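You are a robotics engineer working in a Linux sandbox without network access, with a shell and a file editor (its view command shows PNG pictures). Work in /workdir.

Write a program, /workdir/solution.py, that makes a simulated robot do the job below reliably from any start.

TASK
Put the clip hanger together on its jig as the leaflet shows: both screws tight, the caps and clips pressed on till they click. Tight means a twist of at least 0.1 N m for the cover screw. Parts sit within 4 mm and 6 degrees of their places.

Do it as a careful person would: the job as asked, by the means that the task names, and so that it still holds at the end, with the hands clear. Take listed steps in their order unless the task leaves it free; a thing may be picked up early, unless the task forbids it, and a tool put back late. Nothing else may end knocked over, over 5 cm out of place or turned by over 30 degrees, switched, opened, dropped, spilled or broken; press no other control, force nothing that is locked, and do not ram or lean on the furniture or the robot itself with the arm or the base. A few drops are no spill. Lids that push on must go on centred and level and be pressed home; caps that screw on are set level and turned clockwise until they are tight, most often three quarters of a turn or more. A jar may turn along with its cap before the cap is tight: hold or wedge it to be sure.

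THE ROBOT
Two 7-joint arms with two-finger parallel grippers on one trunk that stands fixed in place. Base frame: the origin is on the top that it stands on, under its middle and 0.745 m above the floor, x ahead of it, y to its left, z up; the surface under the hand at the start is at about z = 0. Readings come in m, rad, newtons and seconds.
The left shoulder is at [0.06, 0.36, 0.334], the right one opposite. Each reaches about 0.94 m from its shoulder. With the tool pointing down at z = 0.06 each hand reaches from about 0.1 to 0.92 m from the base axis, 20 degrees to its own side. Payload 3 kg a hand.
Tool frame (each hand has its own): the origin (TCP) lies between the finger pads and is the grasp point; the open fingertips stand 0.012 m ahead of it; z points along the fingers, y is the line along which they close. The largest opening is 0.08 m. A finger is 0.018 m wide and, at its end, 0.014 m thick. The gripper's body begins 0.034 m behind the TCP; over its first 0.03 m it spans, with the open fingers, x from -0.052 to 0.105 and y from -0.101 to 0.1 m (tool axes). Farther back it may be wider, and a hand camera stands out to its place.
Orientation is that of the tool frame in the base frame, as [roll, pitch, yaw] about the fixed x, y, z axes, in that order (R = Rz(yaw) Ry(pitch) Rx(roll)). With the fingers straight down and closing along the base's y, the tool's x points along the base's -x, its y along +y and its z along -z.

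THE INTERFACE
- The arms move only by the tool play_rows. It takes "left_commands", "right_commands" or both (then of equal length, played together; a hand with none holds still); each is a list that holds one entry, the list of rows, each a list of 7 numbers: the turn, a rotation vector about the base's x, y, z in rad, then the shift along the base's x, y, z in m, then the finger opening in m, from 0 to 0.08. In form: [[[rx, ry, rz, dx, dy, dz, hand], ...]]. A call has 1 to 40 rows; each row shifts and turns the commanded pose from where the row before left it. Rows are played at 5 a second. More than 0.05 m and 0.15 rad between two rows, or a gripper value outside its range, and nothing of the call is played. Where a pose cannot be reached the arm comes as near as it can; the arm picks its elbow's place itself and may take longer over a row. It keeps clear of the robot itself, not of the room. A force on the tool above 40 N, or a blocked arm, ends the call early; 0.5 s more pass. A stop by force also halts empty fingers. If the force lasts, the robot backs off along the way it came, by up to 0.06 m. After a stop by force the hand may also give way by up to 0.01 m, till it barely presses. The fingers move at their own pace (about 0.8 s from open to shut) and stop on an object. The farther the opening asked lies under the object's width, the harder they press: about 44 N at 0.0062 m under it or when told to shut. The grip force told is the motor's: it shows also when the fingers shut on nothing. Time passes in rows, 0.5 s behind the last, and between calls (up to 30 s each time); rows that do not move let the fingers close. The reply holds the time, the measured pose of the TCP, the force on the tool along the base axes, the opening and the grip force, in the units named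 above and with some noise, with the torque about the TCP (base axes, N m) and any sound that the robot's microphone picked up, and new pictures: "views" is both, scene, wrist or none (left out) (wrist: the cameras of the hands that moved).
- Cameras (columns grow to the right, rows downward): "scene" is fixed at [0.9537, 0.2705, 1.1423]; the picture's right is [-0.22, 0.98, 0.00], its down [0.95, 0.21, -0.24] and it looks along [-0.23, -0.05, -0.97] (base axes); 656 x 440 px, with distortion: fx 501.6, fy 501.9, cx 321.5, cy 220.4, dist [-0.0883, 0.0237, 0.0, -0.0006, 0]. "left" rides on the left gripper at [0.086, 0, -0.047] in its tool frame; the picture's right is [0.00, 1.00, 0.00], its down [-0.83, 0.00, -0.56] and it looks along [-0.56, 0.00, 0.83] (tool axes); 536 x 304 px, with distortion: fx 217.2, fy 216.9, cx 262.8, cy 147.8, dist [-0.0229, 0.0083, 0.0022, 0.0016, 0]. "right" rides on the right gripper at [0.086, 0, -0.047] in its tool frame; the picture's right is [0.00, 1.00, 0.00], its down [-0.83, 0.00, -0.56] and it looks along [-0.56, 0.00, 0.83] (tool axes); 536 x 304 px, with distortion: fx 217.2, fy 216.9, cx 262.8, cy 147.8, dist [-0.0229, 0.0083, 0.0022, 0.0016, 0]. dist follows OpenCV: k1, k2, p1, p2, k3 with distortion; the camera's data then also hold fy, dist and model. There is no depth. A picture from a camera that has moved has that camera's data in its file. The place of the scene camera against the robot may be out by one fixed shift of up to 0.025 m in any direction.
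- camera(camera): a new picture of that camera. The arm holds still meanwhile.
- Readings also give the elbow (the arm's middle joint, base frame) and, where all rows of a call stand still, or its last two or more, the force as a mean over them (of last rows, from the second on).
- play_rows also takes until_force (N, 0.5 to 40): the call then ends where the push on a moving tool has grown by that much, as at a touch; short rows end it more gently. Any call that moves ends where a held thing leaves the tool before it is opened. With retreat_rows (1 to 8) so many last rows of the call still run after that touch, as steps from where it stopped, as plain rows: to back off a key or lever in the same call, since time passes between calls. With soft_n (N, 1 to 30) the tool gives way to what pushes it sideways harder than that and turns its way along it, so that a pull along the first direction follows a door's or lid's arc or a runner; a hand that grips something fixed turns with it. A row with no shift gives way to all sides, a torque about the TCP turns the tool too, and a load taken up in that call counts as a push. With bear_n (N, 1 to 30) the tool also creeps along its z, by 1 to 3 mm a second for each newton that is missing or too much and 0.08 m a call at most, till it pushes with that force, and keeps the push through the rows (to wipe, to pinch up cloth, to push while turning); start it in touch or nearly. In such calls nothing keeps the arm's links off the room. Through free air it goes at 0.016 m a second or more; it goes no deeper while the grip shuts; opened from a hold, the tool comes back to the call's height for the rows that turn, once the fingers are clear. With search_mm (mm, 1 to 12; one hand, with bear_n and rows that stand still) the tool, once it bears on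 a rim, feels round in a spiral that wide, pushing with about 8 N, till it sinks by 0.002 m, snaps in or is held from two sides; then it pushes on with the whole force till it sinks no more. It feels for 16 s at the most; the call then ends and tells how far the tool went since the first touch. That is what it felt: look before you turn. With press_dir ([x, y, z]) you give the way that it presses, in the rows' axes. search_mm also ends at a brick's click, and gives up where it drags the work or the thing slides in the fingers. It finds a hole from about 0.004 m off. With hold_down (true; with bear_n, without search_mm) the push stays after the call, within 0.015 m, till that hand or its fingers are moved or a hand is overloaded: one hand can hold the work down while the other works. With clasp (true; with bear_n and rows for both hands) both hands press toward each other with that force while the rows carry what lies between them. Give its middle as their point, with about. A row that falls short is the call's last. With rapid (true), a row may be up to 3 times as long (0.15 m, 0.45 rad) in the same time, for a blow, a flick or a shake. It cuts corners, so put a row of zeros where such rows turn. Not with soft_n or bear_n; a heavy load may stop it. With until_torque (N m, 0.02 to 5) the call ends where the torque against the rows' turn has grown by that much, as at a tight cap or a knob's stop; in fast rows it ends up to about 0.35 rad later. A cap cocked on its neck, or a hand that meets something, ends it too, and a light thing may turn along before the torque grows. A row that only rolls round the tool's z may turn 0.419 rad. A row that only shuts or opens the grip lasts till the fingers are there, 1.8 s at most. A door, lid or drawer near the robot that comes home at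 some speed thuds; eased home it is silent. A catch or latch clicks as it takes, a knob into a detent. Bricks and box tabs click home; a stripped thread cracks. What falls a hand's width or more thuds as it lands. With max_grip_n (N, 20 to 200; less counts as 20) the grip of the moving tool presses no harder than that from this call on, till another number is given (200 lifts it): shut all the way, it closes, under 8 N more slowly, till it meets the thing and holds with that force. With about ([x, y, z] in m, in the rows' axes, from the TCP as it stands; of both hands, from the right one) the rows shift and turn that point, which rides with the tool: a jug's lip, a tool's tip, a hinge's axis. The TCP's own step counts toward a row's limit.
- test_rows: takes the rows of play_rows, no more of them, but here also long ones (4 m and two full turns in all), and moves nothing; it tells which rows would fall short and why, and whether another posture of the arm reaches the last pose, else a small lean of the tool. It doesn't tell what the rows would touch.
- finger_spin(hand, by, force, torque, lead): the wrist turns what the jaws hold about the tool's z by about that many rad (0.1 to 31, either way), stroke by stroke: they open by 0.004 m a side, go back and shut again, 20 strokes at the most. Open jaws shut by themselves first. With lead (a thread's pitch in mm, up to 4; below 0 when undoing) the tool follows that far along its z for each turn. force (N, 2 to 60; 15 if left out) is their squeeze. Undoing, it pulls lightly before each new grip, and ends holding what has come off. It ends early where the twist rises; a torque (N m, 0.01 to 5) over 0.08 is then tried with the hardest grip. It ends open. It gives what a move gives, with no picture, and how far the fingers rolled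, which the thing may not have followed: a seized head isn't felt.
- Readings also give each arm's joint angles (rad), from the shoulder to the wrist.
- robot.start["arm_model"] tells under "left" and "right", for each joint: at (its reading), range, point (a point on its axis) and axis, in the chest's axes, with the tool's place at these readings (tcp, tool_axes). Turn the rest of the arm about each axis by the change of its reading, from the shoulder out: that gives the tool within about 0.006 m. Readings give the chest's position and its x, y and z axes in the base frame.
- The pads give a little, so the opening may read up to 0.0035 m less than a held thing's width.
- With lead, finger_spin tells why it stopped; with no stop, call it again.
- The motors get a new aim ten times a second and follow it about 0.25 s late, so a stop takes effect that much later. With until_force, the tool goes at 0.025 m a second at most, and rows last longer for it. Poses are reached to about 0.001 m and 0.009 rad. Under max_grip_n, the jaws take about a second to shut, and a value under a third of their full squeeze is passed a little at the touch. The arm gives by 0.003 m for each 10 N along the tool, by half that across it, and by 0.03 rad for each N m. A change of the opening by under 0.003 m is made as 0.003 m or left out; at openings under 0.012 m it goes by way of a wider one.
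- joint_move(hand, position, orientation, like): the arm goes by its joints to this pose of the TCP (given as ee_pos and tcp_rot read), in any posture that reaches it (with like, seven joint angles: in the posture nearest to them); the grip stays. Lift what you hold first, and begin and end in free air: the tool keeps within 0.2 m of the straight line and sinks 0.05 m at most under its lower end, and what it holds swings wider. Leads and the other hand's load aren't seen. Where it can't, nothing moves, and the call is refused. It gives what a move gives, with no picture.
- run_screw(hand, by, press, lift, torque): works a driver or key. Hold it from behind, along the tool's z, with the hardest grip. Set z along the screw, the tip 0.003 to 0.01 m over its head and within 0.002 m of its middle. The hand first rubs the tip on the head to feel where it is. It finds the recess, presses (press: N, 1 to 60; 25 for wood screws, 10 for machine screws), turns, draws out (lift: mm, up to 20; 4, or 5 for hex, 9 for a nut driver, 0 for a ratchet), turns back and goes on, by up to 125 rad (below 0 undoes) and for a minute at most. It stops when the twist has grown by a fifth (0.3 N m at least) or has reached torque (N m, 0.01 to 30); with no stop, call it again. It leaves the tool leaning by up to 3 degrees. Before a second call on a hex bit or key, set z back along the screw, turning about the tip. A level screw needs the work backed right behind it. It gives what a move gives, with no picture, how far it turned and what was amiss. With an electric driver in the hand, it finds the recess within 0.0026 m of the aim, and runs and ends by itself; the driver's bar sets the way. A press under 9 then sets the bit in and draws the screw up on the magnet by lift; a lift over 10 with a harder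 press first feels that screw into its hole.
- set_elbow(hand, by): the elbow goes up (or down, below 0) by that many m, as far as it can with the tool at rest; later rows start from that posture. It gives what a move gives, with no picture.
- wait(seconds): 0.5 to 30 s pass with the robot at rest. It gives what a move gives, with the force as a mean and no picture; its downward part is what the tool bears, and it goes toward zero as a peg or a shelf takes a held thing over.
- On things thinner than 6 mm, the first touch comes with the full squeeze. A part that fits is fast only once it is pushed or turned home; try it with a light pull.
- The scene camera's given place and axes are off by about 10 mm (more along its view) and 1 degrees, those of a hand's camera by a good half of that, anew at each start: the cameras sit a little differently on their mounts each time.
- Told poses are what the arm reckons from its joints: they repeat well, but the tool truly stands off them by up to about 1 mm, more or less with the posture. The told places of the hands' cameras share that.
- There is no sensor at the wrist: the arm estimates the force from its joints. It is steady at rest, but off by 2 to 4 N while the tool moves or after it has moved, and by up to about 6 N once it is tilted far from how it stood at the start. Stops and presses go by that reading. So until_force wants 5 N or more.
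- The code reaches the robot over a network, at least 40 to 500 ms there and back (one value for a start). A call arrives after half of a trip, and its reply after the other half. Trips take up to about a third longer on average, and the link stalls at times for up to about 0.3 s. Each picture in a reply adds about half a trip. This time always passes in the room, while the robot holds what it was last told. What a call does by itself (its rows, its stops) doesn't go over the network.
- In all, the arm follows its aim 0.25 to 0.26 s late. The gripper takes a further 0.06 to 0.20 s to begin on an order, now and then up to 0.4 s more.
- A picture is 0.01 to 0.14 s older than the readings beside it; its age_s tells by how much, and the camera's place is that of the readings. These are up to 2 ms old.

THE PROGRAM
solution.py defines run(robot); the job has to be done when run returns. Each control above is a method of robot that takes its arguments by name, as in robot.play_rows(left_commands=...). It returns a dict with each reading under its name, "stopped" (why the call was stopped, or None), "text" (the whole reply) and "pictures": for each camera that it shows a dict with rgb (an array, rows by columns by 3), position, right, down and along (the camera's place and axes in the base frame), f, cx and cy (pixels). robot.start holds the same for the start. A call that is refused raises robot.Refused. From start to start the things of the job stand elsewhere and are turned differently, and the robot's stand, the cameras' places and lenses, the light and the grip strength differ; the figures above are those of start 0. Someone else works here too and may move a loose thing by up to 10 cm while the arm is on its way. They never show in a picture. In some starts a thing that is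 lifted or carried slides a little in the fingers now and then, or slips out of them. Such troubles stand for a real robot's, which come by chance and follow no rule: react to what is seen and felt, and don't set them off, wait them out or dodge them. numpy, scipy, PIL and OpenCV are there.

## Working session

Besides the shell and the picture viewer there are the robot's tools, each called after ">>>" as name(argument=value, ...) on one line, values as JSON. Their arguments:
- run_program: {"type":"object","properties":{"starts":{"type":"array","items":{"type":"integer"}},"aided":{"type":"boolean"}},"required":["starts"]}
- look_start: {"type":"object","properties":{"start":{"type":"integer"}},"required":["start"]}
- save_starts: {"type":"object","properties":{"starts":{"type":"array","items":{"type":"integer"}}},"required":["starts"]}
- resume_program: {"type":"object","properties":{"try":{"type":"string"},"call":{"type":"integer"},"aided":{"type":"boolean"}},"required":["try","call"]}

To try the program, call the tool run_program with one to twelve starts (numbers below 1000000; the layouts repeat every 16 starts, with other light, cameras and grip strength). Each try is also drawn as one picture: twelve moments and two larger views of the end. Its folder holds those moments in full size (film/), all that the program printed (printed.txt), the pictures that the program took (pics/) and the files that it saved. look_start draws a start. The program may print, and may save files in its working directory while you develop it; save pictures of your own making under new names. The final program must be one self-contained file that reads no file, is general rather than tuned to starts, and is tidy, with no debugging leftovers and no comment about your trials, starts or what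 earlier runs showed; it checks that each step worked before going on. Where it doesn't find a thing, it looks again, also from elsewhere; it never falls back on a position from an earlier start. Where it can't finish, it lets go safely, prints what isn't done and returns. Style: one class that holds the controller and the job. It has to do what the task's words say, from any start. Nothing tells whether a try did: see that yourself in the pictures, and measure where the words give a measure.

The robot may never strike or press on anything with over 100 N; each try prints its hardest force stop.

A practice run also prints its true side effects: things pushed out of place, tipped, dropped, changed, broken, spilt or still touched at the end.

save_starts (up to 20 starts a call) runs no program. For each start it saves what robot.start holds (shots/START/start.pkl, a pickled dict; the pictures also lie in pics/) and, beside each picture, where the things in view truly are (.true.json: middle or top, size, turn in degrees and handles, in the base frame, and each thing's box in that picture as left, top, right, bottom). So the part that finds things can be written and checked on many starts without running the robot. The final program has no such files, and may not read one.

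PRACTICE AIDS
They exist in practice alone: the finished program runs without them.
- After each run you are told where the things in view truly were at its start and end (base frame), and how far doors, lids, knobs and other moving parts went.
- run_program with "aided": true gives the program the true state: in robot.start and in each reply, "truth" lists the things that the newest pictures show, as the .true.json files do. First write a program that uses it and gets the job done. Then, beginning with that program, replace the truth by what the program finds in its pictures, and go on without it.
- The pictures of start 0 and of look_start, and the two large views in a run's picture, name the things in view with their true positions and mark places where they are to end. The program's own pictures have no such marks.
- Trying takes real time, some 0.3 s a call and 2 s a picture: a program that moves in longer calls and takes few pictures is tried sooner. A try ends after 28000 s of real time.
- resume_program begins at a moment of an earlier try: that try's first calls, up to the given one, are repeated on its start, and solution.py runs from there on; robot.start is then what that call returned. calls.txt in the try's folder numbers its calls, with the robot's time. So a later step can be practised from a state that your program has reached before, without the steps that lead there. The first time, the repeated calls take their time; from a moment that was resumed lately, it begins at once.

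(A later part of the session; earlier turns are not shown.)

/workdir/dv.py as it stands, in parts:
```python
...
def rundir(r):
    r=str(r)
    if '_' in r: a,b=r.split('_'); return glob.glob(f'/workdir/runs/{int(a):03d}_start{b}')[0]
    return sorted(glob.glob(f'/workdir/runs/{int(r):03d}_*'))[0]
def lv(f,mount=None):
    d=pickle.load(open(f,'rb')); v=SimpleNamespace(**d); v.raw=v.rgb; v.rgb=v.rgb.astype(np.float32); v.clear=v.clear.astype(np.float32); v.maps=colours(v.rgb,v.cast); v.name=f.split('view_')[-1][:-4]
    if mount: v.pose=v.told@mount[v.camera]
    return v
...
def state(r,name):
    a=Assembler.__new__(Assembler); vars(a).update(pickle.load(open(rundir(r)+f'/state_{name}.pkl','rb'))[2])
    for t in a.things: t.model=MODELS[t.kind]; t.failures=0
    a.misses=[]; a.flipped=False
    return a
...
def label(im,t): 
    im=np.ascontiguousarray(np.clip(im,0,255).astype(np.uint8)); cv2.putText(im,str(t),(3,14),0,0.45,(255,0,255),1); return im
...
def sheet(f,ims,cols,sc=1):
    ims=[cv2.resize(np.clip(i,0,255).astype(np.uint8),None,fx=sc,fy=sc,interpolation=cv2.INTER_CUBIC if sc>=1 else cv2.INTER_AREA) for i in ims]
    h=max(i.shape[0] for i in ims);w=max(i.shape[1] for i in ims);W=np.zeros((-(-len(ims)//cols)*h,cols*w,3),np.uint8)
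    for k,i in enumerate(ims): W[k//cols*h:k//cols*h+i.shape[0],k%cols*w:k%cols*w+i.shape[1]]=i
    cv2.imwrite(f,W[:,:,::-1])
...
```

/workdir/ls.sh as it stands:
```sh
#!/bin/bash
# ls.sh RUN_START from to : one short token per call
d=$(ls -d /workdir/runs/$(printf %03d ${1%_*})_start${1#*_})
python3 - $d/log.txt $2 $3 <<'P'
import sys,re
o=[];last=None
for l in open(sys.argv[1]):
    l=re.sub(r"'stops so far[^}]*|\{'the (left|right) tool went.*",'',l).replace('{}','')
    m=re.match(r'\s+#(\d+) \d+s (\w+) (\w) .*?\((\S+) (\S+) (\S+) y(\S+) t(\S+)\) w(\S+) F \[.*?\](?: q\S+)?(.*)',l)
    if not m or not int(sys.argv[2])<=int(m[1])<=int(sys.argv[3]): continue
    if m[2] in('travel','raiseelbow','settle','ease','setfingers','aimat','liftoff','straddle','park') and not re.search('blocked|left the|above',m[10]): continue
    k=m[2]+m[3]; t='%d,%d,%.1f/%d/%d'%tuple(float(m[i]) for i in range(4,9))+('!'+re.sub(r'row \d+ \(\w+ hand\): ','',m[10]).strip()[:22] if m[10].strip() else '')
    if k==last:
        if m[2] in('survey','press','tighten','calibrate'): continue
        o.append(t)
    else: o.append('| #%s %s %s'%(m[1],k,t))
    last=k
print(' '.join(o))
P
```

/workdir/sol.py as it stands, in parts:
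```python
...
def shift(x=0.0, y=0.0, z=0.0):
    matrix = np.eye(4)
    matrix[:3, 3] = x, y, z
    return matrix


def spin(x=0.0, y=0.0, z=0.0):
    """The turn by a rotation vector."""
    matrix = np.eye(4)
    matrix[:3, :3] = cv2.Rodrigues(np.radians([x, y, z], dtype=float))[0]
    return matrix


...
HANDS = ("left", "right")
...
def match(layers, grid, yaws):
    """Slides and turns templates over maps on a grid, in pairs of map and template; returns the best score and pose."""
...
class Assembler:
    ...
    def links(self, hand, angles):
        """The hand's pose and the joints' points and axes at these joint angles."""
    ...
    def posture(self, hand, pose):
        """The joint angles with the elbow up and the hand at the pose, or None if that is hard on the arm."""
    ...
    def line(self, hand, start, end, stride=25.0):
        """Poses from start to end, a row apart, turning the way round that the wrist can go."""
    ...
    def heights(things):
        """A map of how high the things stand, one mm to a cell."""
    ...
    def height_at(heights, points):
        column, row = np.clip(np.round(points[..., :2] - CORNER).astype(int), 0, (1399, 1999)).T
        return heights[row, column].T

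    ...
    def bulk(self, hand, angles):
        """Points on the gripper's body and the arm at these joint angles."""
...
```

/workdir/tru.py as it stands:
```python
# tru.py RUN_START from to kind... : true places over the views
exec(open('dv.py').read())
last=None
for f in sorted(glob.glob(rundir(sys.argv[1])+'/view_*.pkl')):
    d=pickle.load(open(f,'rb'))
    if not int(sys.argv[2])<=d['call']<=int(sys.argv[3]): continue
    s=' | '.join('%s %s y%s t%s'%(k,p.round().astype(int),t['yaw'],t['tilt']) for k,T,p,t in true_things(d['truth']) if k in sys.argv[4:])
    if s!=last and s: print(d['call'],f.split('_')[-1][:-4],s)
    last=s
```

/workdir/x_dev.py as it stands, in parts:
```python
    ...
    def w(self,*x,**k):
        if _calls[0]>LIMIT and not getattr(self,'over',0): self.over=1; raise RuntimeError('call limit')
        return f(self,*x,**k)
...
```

```bash
cd /workdir && cat > t61.py <<'E'
exec(open('dv.py').read())
ims=[]
for s,c in ((364,1295),(365,1096),(371,757),(373,619),(374,1031),(374,1086)):
    vs=[lv(f) for f in sorted(glob.glob(rundir('79_%d'%s)+'/view_*inspect*.pkl'))]
    v=min(vs,key=lambda v:abs(v.call-c))
    ims+=[label(v.raw.copy(),'%d %s'%(s,v.name))]
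sheet('v/a.png',ims,3,1)
E
python3 t61.py; python3 tru.py 79_364 1185 1460 clip | cut -c1-120| tail -4;python3 tru.py 79_365 991 1255 clip | cut -c1-120| tail -4;python3 tru.py 79_371 688 921 cap | cut -c1-120| tail -3; python3 tru.py 79_373 424 750 screw | cut -c1-120| tail -4; python3 tru.py 79_374 990 1158 clip | cut -c1-120| tail -3
```

```text
1241 inspect clip [626  49  19] y90.0 t180 | clip [763 254  39] y89.0 t1
1263 inspect clip [603 -85  12] y63.0 t90 | clip [763 254  39] y89.0 t1
1279 inspect clip [623  53  19] y-148.0 t0 | clip [763 254  39] y89.0 t1
1295 inspect clip [658  72  36] y-121.0 t59 | clip [763 254  39] y89.0 t1
1041 inspect clip [762 255  39] y90.0 t1 | clip [598 304  24] y-27.0 t90
1058 inspect clip [762 255  39] y90.0 t1 | clip [595 290  24] y-31.0 t90
1073 inspect clip [762 255  39] y90.0 t1 | clip [622 281  19] y123.0 t0
1091 review clip [762 255  39] y90.0 t1 | clip [767  81  31] y90.0 t67
688 review cap [828 -87   8] y-28.0 t0 | cap [726 335  50] y-53.0 t0
710 inspect cap [676  -8  20] y-28.0 t0 | cap [726 335  50] y-53.0 t0
724 review cap [757  66  20] y160.0 t88 | cap [726 335  50] y-53.0 t0
679 survey screw [665 194  32] y111.0 t0 | screw [614 167  16] y89.0 t74
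683 survey screw [614 167  16] y89.0 t74
697 survey screw [665 194  32] y111.0 t0 | screw [614 167  16] y89.0 t74
714 survey screw [614 167  16] y89.0 t74
990 review clip [763 254  39] y90.0 t1 | clip [611 456  12] y-100.0 t90
1011 inspect clip [763 254  39] y90.0 t1 | clip [612 456   7] y116.0 t0
1031 inspect clip [763 254  39] y90.0 t1 | clip [724 129  33] y74.0 t40
```

View /workdir/v/a.png

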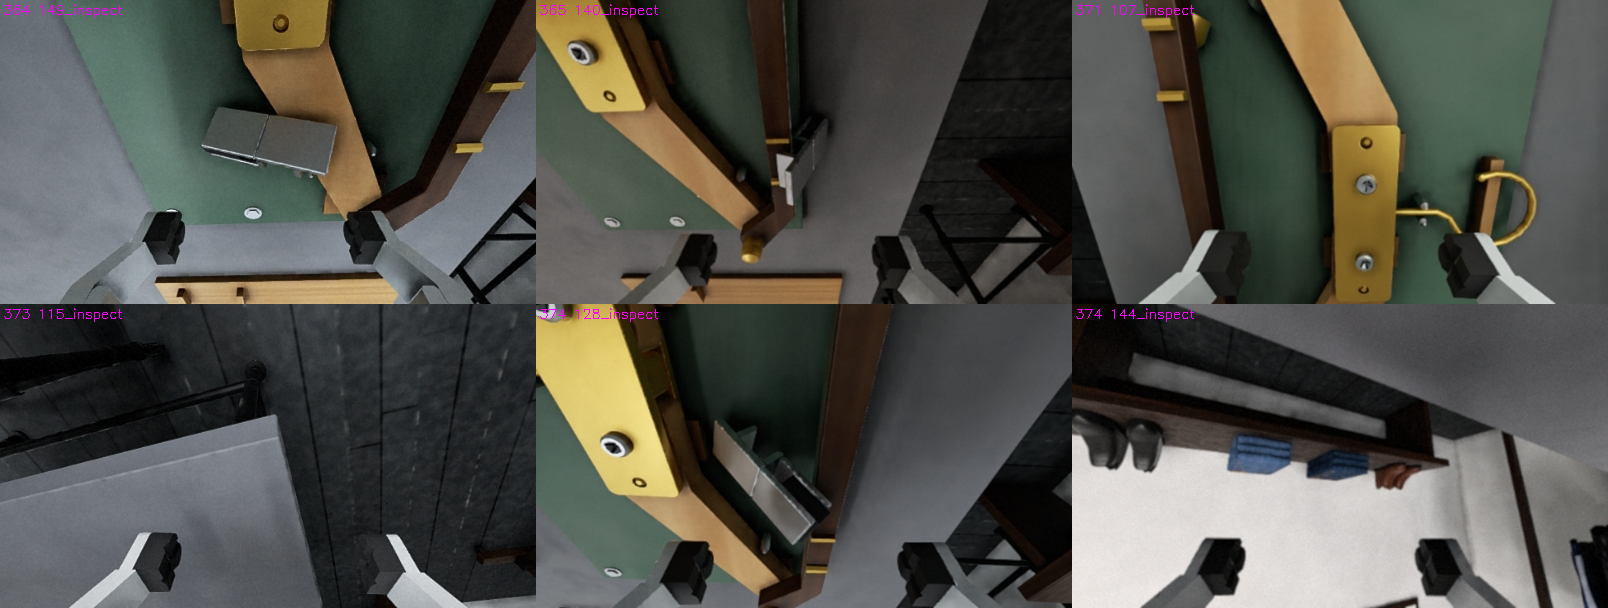

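```bash
cd /workdir && for s in 365 366 367 370 377; do echo == $s; grep -E "^\s+#" runs/079_start$s/log.txt | grep -iE "leant|blocked|above 40|over 40|meet the|force on the tool|force stop" | cut -c1-260 | head -6; done; grep -h -B2 -A2 "force" runs/079_start366/calls.txt | head -0; grep -i "40 N\|stopped" runs/079_start370/calls.txt | head
```

```text
== 365
   #459 1112s travel l   (573.4 49.3 45.1 y-149.8 t39.9) w3.4 F [ 0.  2. -0.] q-0.8/493 row 6 (left hand): the arm was blocked {'the left forearm leant on something, up to 24 N': ''}
== 366
   #723 1632s press l   (726.6 336.2 70.8 y-1.9 t0.9) w5.3 F [0. 3. 8.] q0.0/520 row 2 (left hand): the force on the tool passed its limit at 40 N (the readings are from after the stop) 
== 367
   #534 1250s feel l  bear_n=10.00 search_=3.00 press_d=[0 0 -1] (660.3 152.8 51.1 y-60.3 t29.0) w9.4 F [-0. -1.  0.] q0.4/527 row 2 (left hand): the force on the tool passed its limit at 40 N (the readings are from after the stop) {'the left tool went since t
== 370
   #872 2133s press l   (727.1 3.5 69.8 y-28.0 t1.2) w0.0 F [-2.  2.  3.] q0.1/442 row 2 (left hand): the force on the tool passed its limit at 40 N (the readings are from after the stop) 
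   #897 2173s press l   (726.8 335.8 69.8 y-1.8 t1.2) w0.0 F [1. 3. 4.] q-0.0/520 row 2 (left hand): the force on the tool passed its limit at 40 N (the readings are from after the stop) 
   #963 2315s travel l   (606.7 72.0 44.3 y-149.9 t48.5) w51.3 F [-1. -1. -2.] q-1.0/443  {'the left forearm leant on something, up to 5 N': ''}
   #1160 2679s press l   (726.3 2.3 70.0 y-28.1 t1.4) w0.0 F [-4.  4.  9.] q0.1/442 row 2 (left hand): the force on the tool passed its limit at 40 N (the readings are from after the stop) 
   #1187 2722s press l   (727.3 335.3 69.9 y-2.1 t1.3) w0.0 F [-3.  2.  4.] q-0.0/520 row 2 (left hand): the force on the tool passed its limit at 40 N (the readings are from after the stop) 
== 377
   #869 1840s travel l   (200.5 220.4 61.5 y-89.2 t9.2) w79.9 F [ 1.  1. -0.] [-0.44  0.18  0.76  2.92 -2.55 -0.05  1.31]  {'left hand out of reach, approached as far as the arm can': "row 6 (row 6: the arm would meet the robot's body; short by 0.01 m and 0.01
```

```bash
cd /workdir && n=$(grep -n "DROP" runs/079_start373/log.txt | tail -1| cut -d: -f1); tail -n +$n runs/079_start373/log.txt | grep -v "^ " | grep -v "^measure\|^seek \[v[0-9]* v[0-9]* v" | cut -c1-170 | head -24; ./ls.sh 79_368 730 832 | cut -c1-900
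```

```text
DROP screw (657.1 145.7 81.3 y-55.5 t27.4)
seek [v82 v83] screw [660.1 137.3  42.5] 60 screw(660.1 137.3 35.0 y-56.9 t0.0) True -> None 
seek [v82 v83] screw [660.1 137.3  42.5] 60 screw(660.1 137.3 35.0 y-56.9 t0.0) False -> (605.9 163.3 14.2 y0.0 t74.0) 
inspect left screw(607.7 170.1 14.2 y-42.0 t74.0) -> [v82 v83] 
seek [v84 v85] screw [613.1 165.3  16.3] 60 screw(607.7 170.1 14.2 y-42.0 t74.0) True -> None 
inspect left screw(607.8 171.1 14.2 y-48.0 t74.0) -> [v84 v85] 
seek [v86 v87] screw [612.6 165.8  16.3] 60 screw(607.8 171.1 14.2 y-48.0 t74.0) True -> None 
inspect left screw(607.5 170.9 14.2 y-45.0 t74.0) -> [v86 v87] 
seek [v88 v89] screw [612.6 165.8  16.3] 60 screw(607.5 170.9 14.2 y-45.0 t74.0) True -> None 
inspect left screw(607.2 170.6 14.2 y-42.0 t74.0) -> [v88 v89] 
survey [screw(607.2 170.6 14.2 y-42.0 t74.0)] -> None 
seek [v114 v115] screw [176.9 762.7   4.3] 60 screw(169.6 762.7 2.2 y0.0 t74.0) True -> (165.6 763.7 2.2 y0.0 t74.0) 
seek [v114 v115] screw [176.9 762.7   4.3] 60 screw(169.6 762.7 2.2 y0.0 t74.0) False -> (165.6 763.7 2.2 y0.0 t74.0) 
inspect left screw(169.6 762.7 2.2 y0.0 t74.0) -> [] 
seek [v116] screw [176.9 762.7   4.3] 200 screw(169.6 762.7 2.2 y0.0 t74.0) True -> (165.6 764.7 2.2 y0.0 t74.0) 
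find_again left screw(165.6 764.7 2.2 y0.0 t74.0) -> True 
seek [v117 v118] screw [172.9 764.7   4.3] 60 screw(165.6 764.7 2.2 y0.0 t74.0) True -> (166.6 762.7 2.2 y0.0 t74.0) 
seek [v117 v118] screw [172.9 764.7   4.3] 60 screw(165.6 764.7 2.2 y0.0 t74.0) False -> (166.6 762.7 2.2 y0.0 t74.0) 
inspect left screw(165.6 764.7 2.2 y0.0 t74.0) -> [] 
seek [v119] screw [172.9 764.7   4.3] 200 screw(165.6 764.7 2.2 y0.0 t74.0) True -> (165.6 763.7 2.2 y0.0 t74.0) 
find_again left screw(165.6 763.7 2.2 y0.0 t74.0) -> True 
survey [screw(607.2 170.6 14.2 y-42.0 t74.0) screw(165.6 763.7 2.2 y0.0 t74.0)] -> None 
seek [v144 v145] screw [176.8 762.7   4.3] 60 screw(169.6 762.7 2.2 y0.0 t74.0) True -> (165.6 764.7 2.2 y0.0 t74.0) 
seek [v144 v145] screw [176.8 762.7   4.3] 60 screw(169.6 762.7 2.2 y0.0 t74.0) False -> (165.6 764.7 2.2 y0.0 t74.0) 
| #730 reviewr 705,67,141.3/-59/20 | #737 lowerl 725,336,70.0/-1/0!TOUCH | #739 pressl 724,336,70.1/-1/0 | #758 presstopl 725,336,89.6/-1/0 | #762 lowerl 725,2,71.3/-28/0!TOUCH | #764 pressl 725,2,71.2/-28/0 | #778 presstopl 725,2,90.4/-28/0 | #782 lowerl 725,336,70.3/-2/0!TOUCH | #784 pressl 725,336,70.2/-2/0 | #804 presstopl 725,336,89.4/-2/0 | #808 lowerl 725,2,70.0/-28/0!TOUCH | #810 pressl 725,1,70.0/-28/0 | #832 presstopl 724,2,89.3/-28/0
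```

```bash
cd /workdir && grep -E "^\s+#(45[2-9]|46[0-4]) " runs/079_start365/log.txt | cut -c1-150; grep -E "^\s+#(95[7-9]|96[0-7]) " runs/079_start370/log.txt | cut -c1-150; grep -n "def _call\|joint" harness.py | head; grep -h "leant" runs/0[5-7]*/log.txt | wc -l; grep -l "leant" runs/0[5-7]*/log.txt
```

```text
   #452 1099s raiseelbow l set_elbow by=0.30 (663.0 61.1 77.6 y-149.7 t25.1) w20.0 F [-1. -1.  0.] q0.3/469  
   #453 1100s pick l  views=wrist (663.0 60.9 77.7 y-149.8 t25.0) w20.0 F [-1. -1.  0.] q0.3/469  
   #454 1102s pick l   (663.2 61.2 62.6 y-149.8 t25.0) w20.0 F [-1.  0.  2.] q0.3/462  
   #455 1105s pick l  until_f=8 (662.9 61.3 32.1 y-149.8 t25.0) w20.0 F [-1. -0.  1.] q0.3/444  
   #456 1106s setfingers l   (662.8 61.3 32.1 y-149.8 t25.0) w3.4 F [-1. -0.  1.] q0.3/444  
   #457 1108s raiseelbow l set_elbow by=0.30 (663.0 61.2 32.3 y-149.8 t25.0) w3.4 F [-0. -0.  2.] q0.1/448  
   #458 1110s travel l   (623.2 55.8 48.5 y-149.7 t3.8) w3.4 F [0. 0. 1.] q-0.1/525  
   #459 1112s travel l   (573.4 49.3 45.1 y-149.8 t39.9) w3.4 F [ 0.  2. -0.] q-0.8/493 row 6 (left hand): the arm was blocked {'the left forearm lean
   #460 1114s raiseelbow l set_elbow by=0.30 (573.6 49.1 45.4 y-149.8 t39.8) w3.4 F [-1.  2. -0.] q-0.3/538  
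   #461 1115s travel l   (572.5 48.3 45.0 y-149.8 t39.8) w3.4 F [-0.  2. -1.] q-0.3/537  
   #462 1116s raiseelbow l set_elbow by=0.30 (572.6 48.3 45.0 y-149.8 t39.8) w3.4 F [-0.  2. -1.] q-0.3/537  
   #463 1119s putdown l  until_f=6 (572.2 48.3 26.7 y-149.8 t39.9) w3.4 F [2. 1. 2.] q-0.3/525  
   #464 1120s setfingers l   (572.0 48.2 26.7 y-149.8 t39.8) w14.4 F [1. 1. 1.] q-0.3/525  
   #957 2302s raiseelbow l set_elbow by=0.30 (611.1 274.7 78.3 y-119.0 t31.2) w63.9 F [ 0.  2. -1.] q0.5/546  
   #958 2303s pick l   (610.8 274.7 63.4 y-119.0 t31.2) w63.9 F [-1.  0. -1.] q0.5/539  
   #959 2305s pick l  until_f=8 (611.6 275.0 33.0 y-119.0 t31.1) w63.9 F [ 1.  1. -2.] q0.5/520  
   #960 2307s setfingers l   (611.6 275.1 33.1 y-119.0 t31.1) w51.3 F [ 1.  0. -2.] q0.5/520  
   #961 2310s raiseelbow l set_elbow by=0.30 (611.5 275.0 33.0 y-119.0 t31.1) w51.3 F [ 2.  1. -2.] q0.3/528  
   #962 2312s travel l   (608.7 172.9 60.7 y-134.2 t13.5) w51.3 F [-1.  2. -3.] q-0.1/568  
   #963 2315s travel l   (606.7 72.0 44.3 y-149.9 t48.5) w51.3 F [-1. -1. -2.] q-1.0/443  {'the left forearm leant on something, up to 5 N': ''}
   #964 2317s raiseelbow l set_elbow by=0.30 (606.8 72.3 44.8 y-149.8 t48.4) w51.3 F [-2. -0. -4.] q-0.2/529  
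   #965 2320s putdown l  until_f=6 (606.8 71.4 29.9 y-149.9 t48.4) w51.3 F [-1.  1. -2.] q-0.2/520 row 9 (left hand): TOUCH 
   #966 2321s ease l   (606.8 71.4 29.9 y-149.9 t48.4) w51.3 F [-1.  0. -2.] q-0.2/520  
   #967 2322s setfingers l   (606.8 71.4 29.8 y-149.9 t48.4) w59.2 F [-1.  1. -2.] q-0.2/520  
22:    odd={x:y for x,y in r.items() if not (control=='set_elbow' and 'out of reach' in x) and not x.startswith(('left_','right_','chest','stopped in')) and 'joints allow' not in x and x not in('text','pictures','truth','time_s','stopped','stops so far') and not x.startswith('hardest')}
23:    L('   #%d %.0fs %s %s %s'%(_calls[0],r['time_s'],_who(),h[0],'' if control=='play_rows' else control),o or '',P(self.hand(h)),'w%.1f'%self.width(h),'F',np.round(r[h+'_contact_force'],0),str(np.round(r[h+'_joint angles'],2)) if self.flipped or control=='joint_move' else 'q%.1f/%d'%(r[h+'_joint angles'][2],1000*r[h+'_elbow'][2]),(r['stopped'] or '').replace('the force on the tool changed by as much as was asked','TOUCH').replace('it sank and bears again, or is held from two sides','SANK').split('; the commanded')[0].replace('stopped in ',''),odd or '')
66:def TX(r): return ' | '.join(l for l in r['text'].split('\n') if not l.startswith(('right_','chest','left_joint','left_elbow','left_ee','left_tcp','truth')))
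14
runs/071_start329/log.txt
runs/076_start304/log.txt
runs/076_start310/log.txt
runs/076_start311/log.txt
runs/079_start365/log.txt
runs/079_start370/log.txt
```

```bash
cd /workdir && for f in runs/071_start329 runs/076_start304 runs/076_start310 runs/076_start311; do echo $f; grep -E "^\s+#" $f/log.txt | grep -B1 "leant" | sed 's/F \[[^]]*\]//; s/the left forearm leant on something/LF/; s/the right forearm leant on something/RF/' | cut -c1-150; done
```

```text
runs/071_start329
   #264 558s raiseelbow r set_elbow by=0.30 (317.2 -441.0 27.6 y-119.9 t26.8) w15.3  q-2.4/623  
   #265 561s travel r   (399.1 -373.1 53.0 y-62.7 t13.2) w15.3  q-2.5/630  {'the right upper arm leant on something, up to 4 N': ''}
   #266 562s raiseelbow r set_elbow by=0.30 (398.8 -373.4 53.7 y-62.9 t13.2) w15.3  q-2.5/631  
   #267 566s travel r   (489.4 -297.9 31.2 y0.0 t20.0) w15.3  q-2.4/555  {'the right upper arm leant on something, up to 5 N': ''}
runs/076_start304
   #341 715s pickflipped l   (611.5 214.8 46.4 y140.2 t40.0) w14.7  [-0.76  0.97  0.8   2.01 -2.5   0.06 -1.7 ]  
   #342 721s pickflipped l   (369.2 311.0 67.1 y-56.7 t9.6) w14.7  [-1.33  0.36  1.05  2.86 -1.53  0.17  0.21]  {'LF, up to 8 N': ''}
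   #343 722s pickflipped l   (369.3 310.6 67.3 y-56.8 t9.6) w14.7  [-1.33  0.36  1.05  2.86 -1.53  0.17  0.21]  {'LF, up to 10 N': ''}
   #344 723s movejoints l joint_move like=[-0.20 0.23 0.09 2.65 -2.36 -0.15] (369.5 306.6 62.3 y-56.3 t9.4) w14.7  [-1.23  0.36  0.97  2.84 -1.56  0.1
   #345 724s movejoints l joint_move like=[-0.20 0.18 0.08 2.67 -2.03 -0.08] (369.7 306.6 61.8 y-56.2 t9.4) w14.7  [-1.22  0.36  0.96  2.84 -1.56  0.1
   #346 726s movejoints l joint_move like=[-0.20 0.14 0.06 2.69 -1.69 -0.01] (372.6 309.6 57.5 y-55.5 t9.4) w14.7  [-1.13  0.35  0.87  2.82 -1.63  0.1
   #347 728s movejoints l joint_move like=[-0.20 0.10 0.05 2.71 -1.35 0.07] (465.9 347.0 109.7 y-48.1 t18.2) w14.7  [-0.22  0.09  0.08  2.72 -1.33  0.
runs/076_start310
   #139 340s travel l   (587.5 56.4 51.5 y-179.6 t3.6) w15.0  q0.1/546  
   #140 342s travel l   (670.2 9.6 49.7 y-179.7 t39.2) w15.0  q-0.7/466 row 6 (left hand): the arm was blocked {'LF, up to 35 N': ''}
   #141 344s raiseelbow l set_elbow by=0.30 (670.6 10.2 49.0 y-179.7 t39.2) w15.0  q-0.3/493  {'LF, up to 6 N': ''}
--
   #190 431s travel l   (580.5 379.3 47.9 y-120.0 t3.7) w14.7  q-0.0/582  
   #191 434s travel l   (615.2 347.9 49.2 y-119.7 t40.3) w14.7  q-0.9/518 row 6 (left hand): the arm was blocked {'LF, up to 98 N': ''}
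runs/076_start311
   #346 723s travel l   (506.5 131.2 46.8 y30.3 t11.4) w15.0  q-0.1/582  
   #347 725s travel l   (576.4 109.3 43.4 y30.0 t24.8) w15.0  q-0.7/529  {'the left upper arm leant on something, up to 8 N': ''}
```

```bash
cd /workdir && cat > t62.py <<'E'
exec(open('dv.py').read())
def ik(a,hand,pose,q3):
    ang=a.posture(hand,pose)
    if ang is None: return None
    free=[0,1,3,4,5,6]
    for q in np.linspace(0,q3,10):
        ang[2]=q
        for _ in range(12):
            now,points,axes=a.links(hand,ang); turn=cv2.Rodrigues(pose[:3,:3]@now[:3,:3].T)[0].ravel()
            e=np.r_[(pose[:3,3]-now[:3,3])/300,turn]; J=np.c_[np.cross(axes,now[:3,3]-points)/300,axes].T[:,free]
            ang[free]+=J.T@np.linalg.solve(J@J.T+1e-4*np.eye(6),e)
    return ang
for r,p,yaw,t,q3,ez in (('76_310',(615.2,347.9,49.2),-119.7,40.3,-.9,518),('76_310',(670.2,9.6,49.7),-179.7,39.2,-.7,466),('79_365',(573.4,49.3,45.1),-149.8,39.9,-.8,493),('79_370',(606.7,72,44.3),-149.9,48.5,-1.0,443)):
    a=state(r,'prep'); a.held=dict.fromkeys(HANDS); H=a.heights([t for t in a.things if t.kind!='base'])
    for sg in (1,-1):
        pose=shift(*p)@spin(z=yaw)@spin(y=sg*t)
        for q in (0,-.3,q3):
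            ang=ik(a,'left',pose,q)
            if ang is None: print(r,sg,'none'); break
            pts=a.bulk('left',ang); d=a.height_at(H,pts)-pts[:,2]; i=d.argmax()
            print(r,sg,q,'elbow',a.links('left',ang)[1][3][2].round(),ez,'depth',d[i].round(),pts[i].round(),ang.round(2))
E
python3 t62.py
```

```text
Traceback (most recent call last):
  File "/workdir/t62.py", line 14, in <module>
    a=state(r,'prep'); a.held=dict.fromkeys(HANDS); H=a.heights([t for t in a.things if t.kind!='base'])
  File "<string>", line 19, in state
FileNotFoundError: [Errno 2] No such file or directory: '/workdir/runs/076_start310/state_prep.pkl'
```

```bash
cd /workdir && ls runs/076_start310 | grep -v view_ | head -12; sed -i "s/a=state(r,'prep'); a.held/a=state(r.replace('76','71'),'prep'); a.held/" t62.py; python3 t62.py
```

```text
calls.txt
film
film.png
log.txt
pics
printed.txt
solution.py
76_310 1 0 elbow 564.0 518 depth -24.0 [404. 300. 190.] [ 0.12  0.53  0.    2.17 -1.41  0.65 -0.7 ]
76_310 1 -0.3 elbow 561.0 518 depth -18.0 [373. 293. 239.] [ 0.41  0.55 -0.3   2.18 -1.29  0.52 -0.74]
76_310 1 -0.9 elbow 511.0 518 depth 49.0 [373. 242. 172.] [ 1.04  0.82 -0.9   2.28 -0.5   0.17 -1.23]
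76_310 -1 0 elbow 520.0 518 depth -1.0 [688. 442.  15.] [-0.14  0.71  0.    1.81  0.59  1.17 -2.62]
76_310 -1 -0.3 elbow 514.0 518 depth -1.0 [668. 453.  15.] [ 0.13  0.74 -0.3   1.79  0.78  1.27 -2.72]
76_310 -1 -0.9 elbow 461.0 518 depth -1.0 [688. 442.  15.] [ 0.6   1.   -0.9   1.75  1.19  1.59 -2.89]
76_310 1 0 elbow 497.0 466 depth -36.0 [600.  24.  48.] [ 0.49  0.79  0.    1.73 -1.58  0.31 -1.17]
76_310 1 -0.3 elbow 492.0 466 depth -36.0 [600.  24.  48.] [ 0.74  0.82 -0.3   1.74 -1.39  0.15 -1.19]
76_310 1 -0.7 elbow 469.0 466 depth 46.0 [348. 109. 216.] [ 1.09  0.94 -0.7   1.85 -0.72 -0.1  -1.61]
76_310 -1 none
79_365 1 0 elbow 543.0 493 depth -38.0 [586. -61.  52.] [ 0.63  0.62  0.    2.03 -1.34  0.65 -0.8 ]
79_365 1 -0.3 elbow 539.0 493 depth -38.0 [586. -61.  52.] [ 0.91  0.64 -0.3   2.04 -1.18  0.51 -0.86]
79_365 1 -0.8 elbow 501.0 493 depth 60.0 [266.  66. 212.] [ 1.42  0.85 -0.8   2.12 -0.51  0.24 -1.26]
79_365 -1 0 elbow 488.0 493 depth 0.0 [667. 123.  12.] [ 0.39  0.82  0.    1.61  0.57  1.24 -2.56]
79_365 -1 -0.3 elbow 482.0 493 depth 0.0 [667. 123.  12.] [ 0.64  0.86 -0.3   1.59  0.78  1.34 -2.66]
79_365 -1 -0.8 elbow 443.0 493 depth 0.0 [667. 123.  12.] [ 1.    1.05 -0.8   1.55  1.15  1.59 -2.8 ]
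79_370 1 0 elbow 531.0 443 depth -32.0 [540.  51.  32.] [ 0.61  0.67  0.    1.98 -1.52  0.75 -0.69]
79_370 1 -0.3 elbow 527.0 443 depth -32.0 [540.  51.  32.] [ 0.88  0.69 -0.3   1.98 -1.38  0.6  -0.71]
79_370 1 -1.0 elbow 383.0 443 depth 168.0 [289.   1. 104.] [ 1.69  1.28 -1.    2.08  0.55  0.19 -1.98]
79_370 -1 0 elbow 441.0 443 depth 18.0 [695. 143.  -6.] [ 0.31  0.98  0.    1.35  0.59  1.48 -2.57]
79_370 -1 -0.3 elbow 434.0 443 depth 18.0 [695. 143.  -6.] [ 0.52  1.01 -0.3   1.32  0.81  1.58 -2.67]
79_370 -1 -1.0 elbow 374.0 443 depth 25.0 [279. 132. 247.] [ 0.91  1.3  -1.    1.28  1.38  1.94 -2.81]
```

```bash
cd /workdir && cat > t63.py <<'E'
exec(open('t62.py').read().split('for r,p')[0])
def follow(a,hand,ang,poses):
    out=[]; ang=ang.copy()
    for pose in poses:
        for _ in range(3):
            now,points,axes=a.links(hand,ang); turn=cv2.Rodrigues(pose[:3,:3]@now[:3,:3].T)[0].ravel()
            e=np.r_[(pose[:3,3]-now[:3,3])/300,turn]; J=np.c_[np.cross(axes,now[:3,3]-points)/300,axes].T
            ang+=J.T@np.linalg.solve(J@J.T+1e-4*np.eye(6),e)
        out.append(ang.copy())
    return np.array(out)
def Q(x,y,z,yaw,t): return shift(x,y,z)@spin(z=yaw)@spin(y=t)
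a=state('79_365','prep')
for A,q,B,obs in ((Q(623.2,55.8,48.5,-149.7,3.8),-.1,Q(573.4,49.3,45.1,-149.8,39.9),-.8),(Q(587.5,56.4,51.5,-179.6,3.6),.1,Q(670.2,9.6,49.7,-179.7,39.2),-.7),(Q(580.5,379.3,47.9,-120,3.7),0,Q(615.2,347.9,49.2,-119.7,40.3),-.9),(Q(608.7,172.9,60.7,-134.2,13.5),-.1,Q(606.7,72,44.3,-149.9,48.5),-1.),(Q(663,61.2,32.3,-149.8,-25),.1,Q(623.2,55.8,48.5,-149.7,3.8),-.1)):
    o=follow(a,'left',ik(a,'left',A,q),a.line('left',A,B,40)); print(o[:,2].round(2),obs)
E
python3 t63.py; python3 - <<'E'
import re,glob,collections
c=collections.Counter(); ex=[]
for f in glob.glob('/workdir/runs/07[1789]*/log.txt')+glob.glob('/workdir/runs/069*/log.txt'):
    for l in open(f):
        m=re.match(r'\s+#(\d+) \d+s (\w+) (\w) .*? t(\S+)\) w.* q(\S+)/',l)
        if m and abs(float(m[5]))>=.5: c[m[2],abs(float(m[5]))]+=1
print(sorted(c.items()))
E
```

```text
[-0.21 -0.35 -0.51 -0.68 -0.82] -0.8
[ 0.01 -0.12 -0.28 -0.47 -0.66] -0.7
[-0.18 -0.37 -0.56 -0.71 -0.83] -0.9
[-0.19 -0.3  -0.4  -0.49 -0.57 -0.63 -0.67] -1.0
[ 0.06  0.02 -0.04 -0.12] -0.1
[(('aimat', 0.5), 42), (('aimat', 0.6), 4), (('aimat', 0.7), 3), (('aimat', 2.1), 2), (('calibrate', 0.5), 14), (('ease', 0.5), 35), (('ease', 0.6), 2), (('ease', 0.7), 2), (('ease', 2.1), 1), (('ease', 2.4), 1), (('feel', 0.5), 7), (('findagain', 0.5), 1), (('findjig', 0.5), 1), (('insert', 0.5), 26), (('insert', 0.6), 2), (('insert', 0.7), 2), (('insert', 2.1), 1), (('inspect', 0.5), 4), (('inspect', 0.6), 5), (('inspect', 0.8), 1), (('inspect', 0.9), 1), (('inspect', 2.4), 1), (('inspect', 2.6), 1), (('letgo', 0.5), 38), (('letgo', 0.6), 2), (('letgo', 0.7), 1), (('letgo', 0.8), 1), (('letgo', 2.0), 1), (('letgo', 2.3), 2), (('liftoff', 0.5), 48), (('liftoff', 0.6), 142), (('liftoff', 0.7), 22), (('lower', 0.5), 27), (('lower',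 0.6), 2), (('lower', 0.7), 2), (('lower', 2.1), 1), (('pick', 0.5), 24), (('pick', 0.6), 8), (('pick', 0.7), 4), (('pick', 0.8), 1), (('pick', 1.8), 2), (('pick', 2.0), 1), (('pick', 2.3), 2), (('pick', 2.4), 1), (('pick', 2.7), 2), (('pick', 2.8), 1), (('prepare', 0.5), 10), (('prepare', 0.6), 1), (('prepare', 0.8), 1), (('putdown', 0.5), 8), (('putdown', 2.4), 1), (('raiseelbow', 0.5), 377), (('raiseelbow', 0.6), 74), (('raiseelbow', 0.7), 14), (('raiseelbow', 0.8), 6), (('raiseelbow', 0.9), 2), (('raiseelbow', 1.8), 1), (('raiseelbow', 2.1), 4), (('raiseelbow', 2.3), 3), (('raiseelbow', 2.4), 4), (('raiseelbow', 2.5), 2), (('raiseelbow', 2.6), 2), (('raiseelbow', 2.7), 3), (('raiseelbow', 2.8), 1), (('review', 2.1), 1), (('rundown', 0.5), 65), (('rundown', 0.6), 137), (('rundown', 0.7), 9), (('setfingers', 0.5), 111), (('setfingers', 0.6), 143), (('setfingers', 0.7), 12), (('setfingers', 2.0), 1), (('setfingers', 2.1), 1), (('setfingers', 2.4), 3), (('setfingers', 2.7), 1), (('settle', 0.5), 49), (('settle', 0.6), 4), (('settle', 0.7), 3), (('settle', 2.1), 2), (('survey', 0.5), 40), (('survey', 0.6), 14), (('survey', 0.7), 3), (('tighten', 0.5), 2), (('travel', 0.5), 623), (('travel', 0.6), 189), (('travel', 0.7), 110), (('travel', 0.8), 22), (('travel', 0.9), 8), (('travel', 1.0), 7), (('travel', 1.6), 1), (('travel', 1.9), 1), (('travel', 2.0), 1), (('travel', 2.3), 2), (('travel', 2.4), 4), (('travel', 2.5), 2), (('travel', 2.6), 1), (('walkround', 0.5), 1)]
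```

```bash
cd /workdir && grep -lE " q-?[12]\.[3-9]/| q-?2\.[0-9]/" runs/0[5-7]*/log.txt; grep -E "^\s+#" runs/071_start329/log.txt | grep -B5 -m1 -E " q-?(1\.[3-9]|2\.[0-9])/" | cut -c1-130;  grep -E "^\s+#" runs/071_start329/log.txt | grep -E " q-?(1\.[3-9]|2\.[0-9])/" | grep -E "travel|raise" | sed 's/F \[[^]]*\]//' | cut -c1-130 | head -30; head -c 600 runs/075_start345/calls.txt; grep -c leant runs/075*/calls.txt | head -3
```

```text
runs/071_start329/log.txt
   #234 498s raiseelbow r set_elbow by=0.30 (320.7 -468.4 60.7 y-31.5 t20.2) w79.8 F [ 1.  2. -2.] q-0.3/641  
   #235 499s inspect r  views=wrist (320.7 -468.4 60.7 y-31.5 t20.2) w79.8 F [ 1.  2. -2.] q-0.3/641  
   #236 503s raiseelbow r set_elbow by=0.30 (320.7 -468.4 60.7 y-31.5 t20.2) w79.8 F [ 1.  2. -2.] q-0.3/641  
   #237 506s travel r   (404.2 -471.1 68.6 y-77.8 t14.8) w30.2 F [-1. -0. -2.] q-0.3/634  
   #238 507s raiseelbow r set_elbow by=0.30 (404.0 -471.2 68.8 y-77.8 t14.8) w30.2 F [-1.  1. -1.] q-0.3/634  
   #239 511s travel r   (274.7 -473.7 65.3 y-123.7 t23.4) w30.2 F [ 0. -1. -0.] q-1.6/622  
   #239 511s travel r   (274.7 -473.7 65.3 y-123.7 t23.4) w30.2  q-1.6/622  
   #240 513s raiseelbow r set_elbow by=0.30 (274.7 -474.1 65.2 y-123.5 t23.4) w30.2  q-1.8/649  
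   #245 521s raiseelbow r set_elbow by=0.30 (276.8 -474.3 19.2 y-124.1 t23.0) w15.3  q-2.7/623  
   #246 526s travel r   (357.8 -407.6 46.5 y-115.8 t21.4) w0.0  q-2.4/631 row 6 (right hand): the held thing left the tool 
   #249 530s raiseelbow r set_elbow by=0.30 (357.7 -407.3 76.1 y-115.7 t21.4) w23.0  q-2.3/650  
   #250 534s travel r   (379.5 -398.5 69.5 y-63.9 t12.5) w79.6  q-2.4/644  
   #251 534s raiseelbow r set_elbow by=0.30 (379.2 -398.5 69.3 y-64.0 t12.5) w79.6  q-2.4/644  
   #252 537s travel r   (400.2 -389.6 59.5 y-12.1 t19.8) w79.6  q-2.4/623  
   #253 538s raiseelbow r set_elbow by=0.30 (400.2 -389.7 59.7 y-12.1 t19.7) w79.6  q-2.4/623  
   #255 543s raiseelbow r set_elbow by=0.30 (400.2 -389.6 59.7 y-12.1 t19.7) w79.6  q-2.4/623  
   #256 546s travel r   (361.7 -414.0 68.2 y-63.1 t14.0) w29.6  q-2.3/646  
   #257 547s raiseelbow r set_elbow by=0.30 (361.8 -413.8 68.2 y-63.0 t13.9) w29.6  q-2.3/646  
   #258 550s travel r   (317.8 -440.6 72.9 y-119.9 t26.2) w29.6  q-2.3/653  
   #259 551s raiseelbow r set_elbow by=0.30 (317.9 -440.7 72.9 y-119.8 t26.2) w29.6  q-2.3/653  
   #264 558s raiseelbow r set_elbow by=0.30 (317.2 -441.0 27.6 y-119.9 t26.8) w15.3  q-2.4/623  
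   #265 561s travel r   (399.1 -373.1 53.0 y-62.7 t13.2) w15.3  q-2.5/630  {'the right upper arm leant on something, up to 4 N': '
   #266 562s raiseelbow r set_elbow by=0.30 (398.8 -373.4 53.7 y-62.9 t13.2) w15.3  q-2.5/631  
   #267 566s travel r   (489.4 -297.9 31.2 y0.0 t20.0) w15.3  q-2.4/555  {'the right upper arm leant on something, up to 5 N': ''}
   #268 567s raiseelbow r set_elbow by=0.30 (489.5 -298.0 31.5 y0.0 t19.9) w15.3  q-2.5/571  
   #273 575s raiseelbow r set_elbow by=0.30 (489.4 -297.7 47.7 y-0.0 t20.0) w23.3  q-2.7/589  
   #274 576s travel r   (494.9 -293.9 59.8 y7.8 t19.9) w79.8  q-2.6/591  
   #275 578s raiseelbow r set_elbow by=0.30 (494.9 -294.0 59.8 y7.8 t19.9) w79.8  q-2.6/591  
   #277 581s raiseelbow r set_elbow by=0.30 (494.9 -294.0 59.8 y7.8 t19.9) w79.8  q-2.6/591  
   #278 583s travel r   (488.8 -298.4 60.4 y-0.2 t3.1) w29.9  q-2.5/606  
   #279 585s raiseelbow r set_elbow by=0.30 (488.9 -298.4 60.6 y-0.2 t3.0) w29.9  q-2.7/611  
   #284 592s raiseelbow r set_elbow by=0.30 (488.4 -298.0 15.5 y-0.6 t3.5) w15.3  q-2.8/580  
   #285 596s travel r   (396.1 21.1 67.8 y0.2 t0.4) w15.3  q-2.0/514  
   #286 597s raiseelbow r set_elbow by=0.30 (396.2 21.3 67.5 y0.2 t0.3) w15.3  q-2.1/522  
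   #296 614s raiseelbow r set_elbow by=0.30 (397.4 20.2 65.5 y0.1 t2.5) w21.3  q-2.1/517  
   #297 616s travel r   (415.2 20.3 114.5 y-0.1 t20.0) w79.8  q-1.9/485  
1 8.9 s play_rows
2 9.9 s set_elbow
3 12.9 s play_rows
4 14.0 s set_elbow
5 15.2 s play_rows
6 18.6 s set_elbow
7 23.5 s play_rows
8 24.5 s set_elbow
9 25.7 s play_rows
10 26.9 s set_elbow
11 29.9 s play_rows
12 31.1 s set_elbow
13 33.7 s play_rows
14 36.4 s play_rows
15 37.6 s play_rows
16 40.4 s play_rows
17 42.8 s play_rows
18 44.0 s set_elbow
19 46.6 s play_rows
20 47.7 s set_elbow
21 50.1 s play_rows
22 51.2 s play_rows
23 54.4 s play_rows
24 56.9 s play_rows
25 59.7 s play_rows
26 60.9 s play_rows
27 75.1 s play_rows
28 77.7 s play_rows
29 78.8 s set_elbow
30 81.5 s play_rows
31 82.5 s sruns/075_start336/calls.txt:0
runs/075_start337/calls.txt:0
runs/075_start338/calls.txt:0
```

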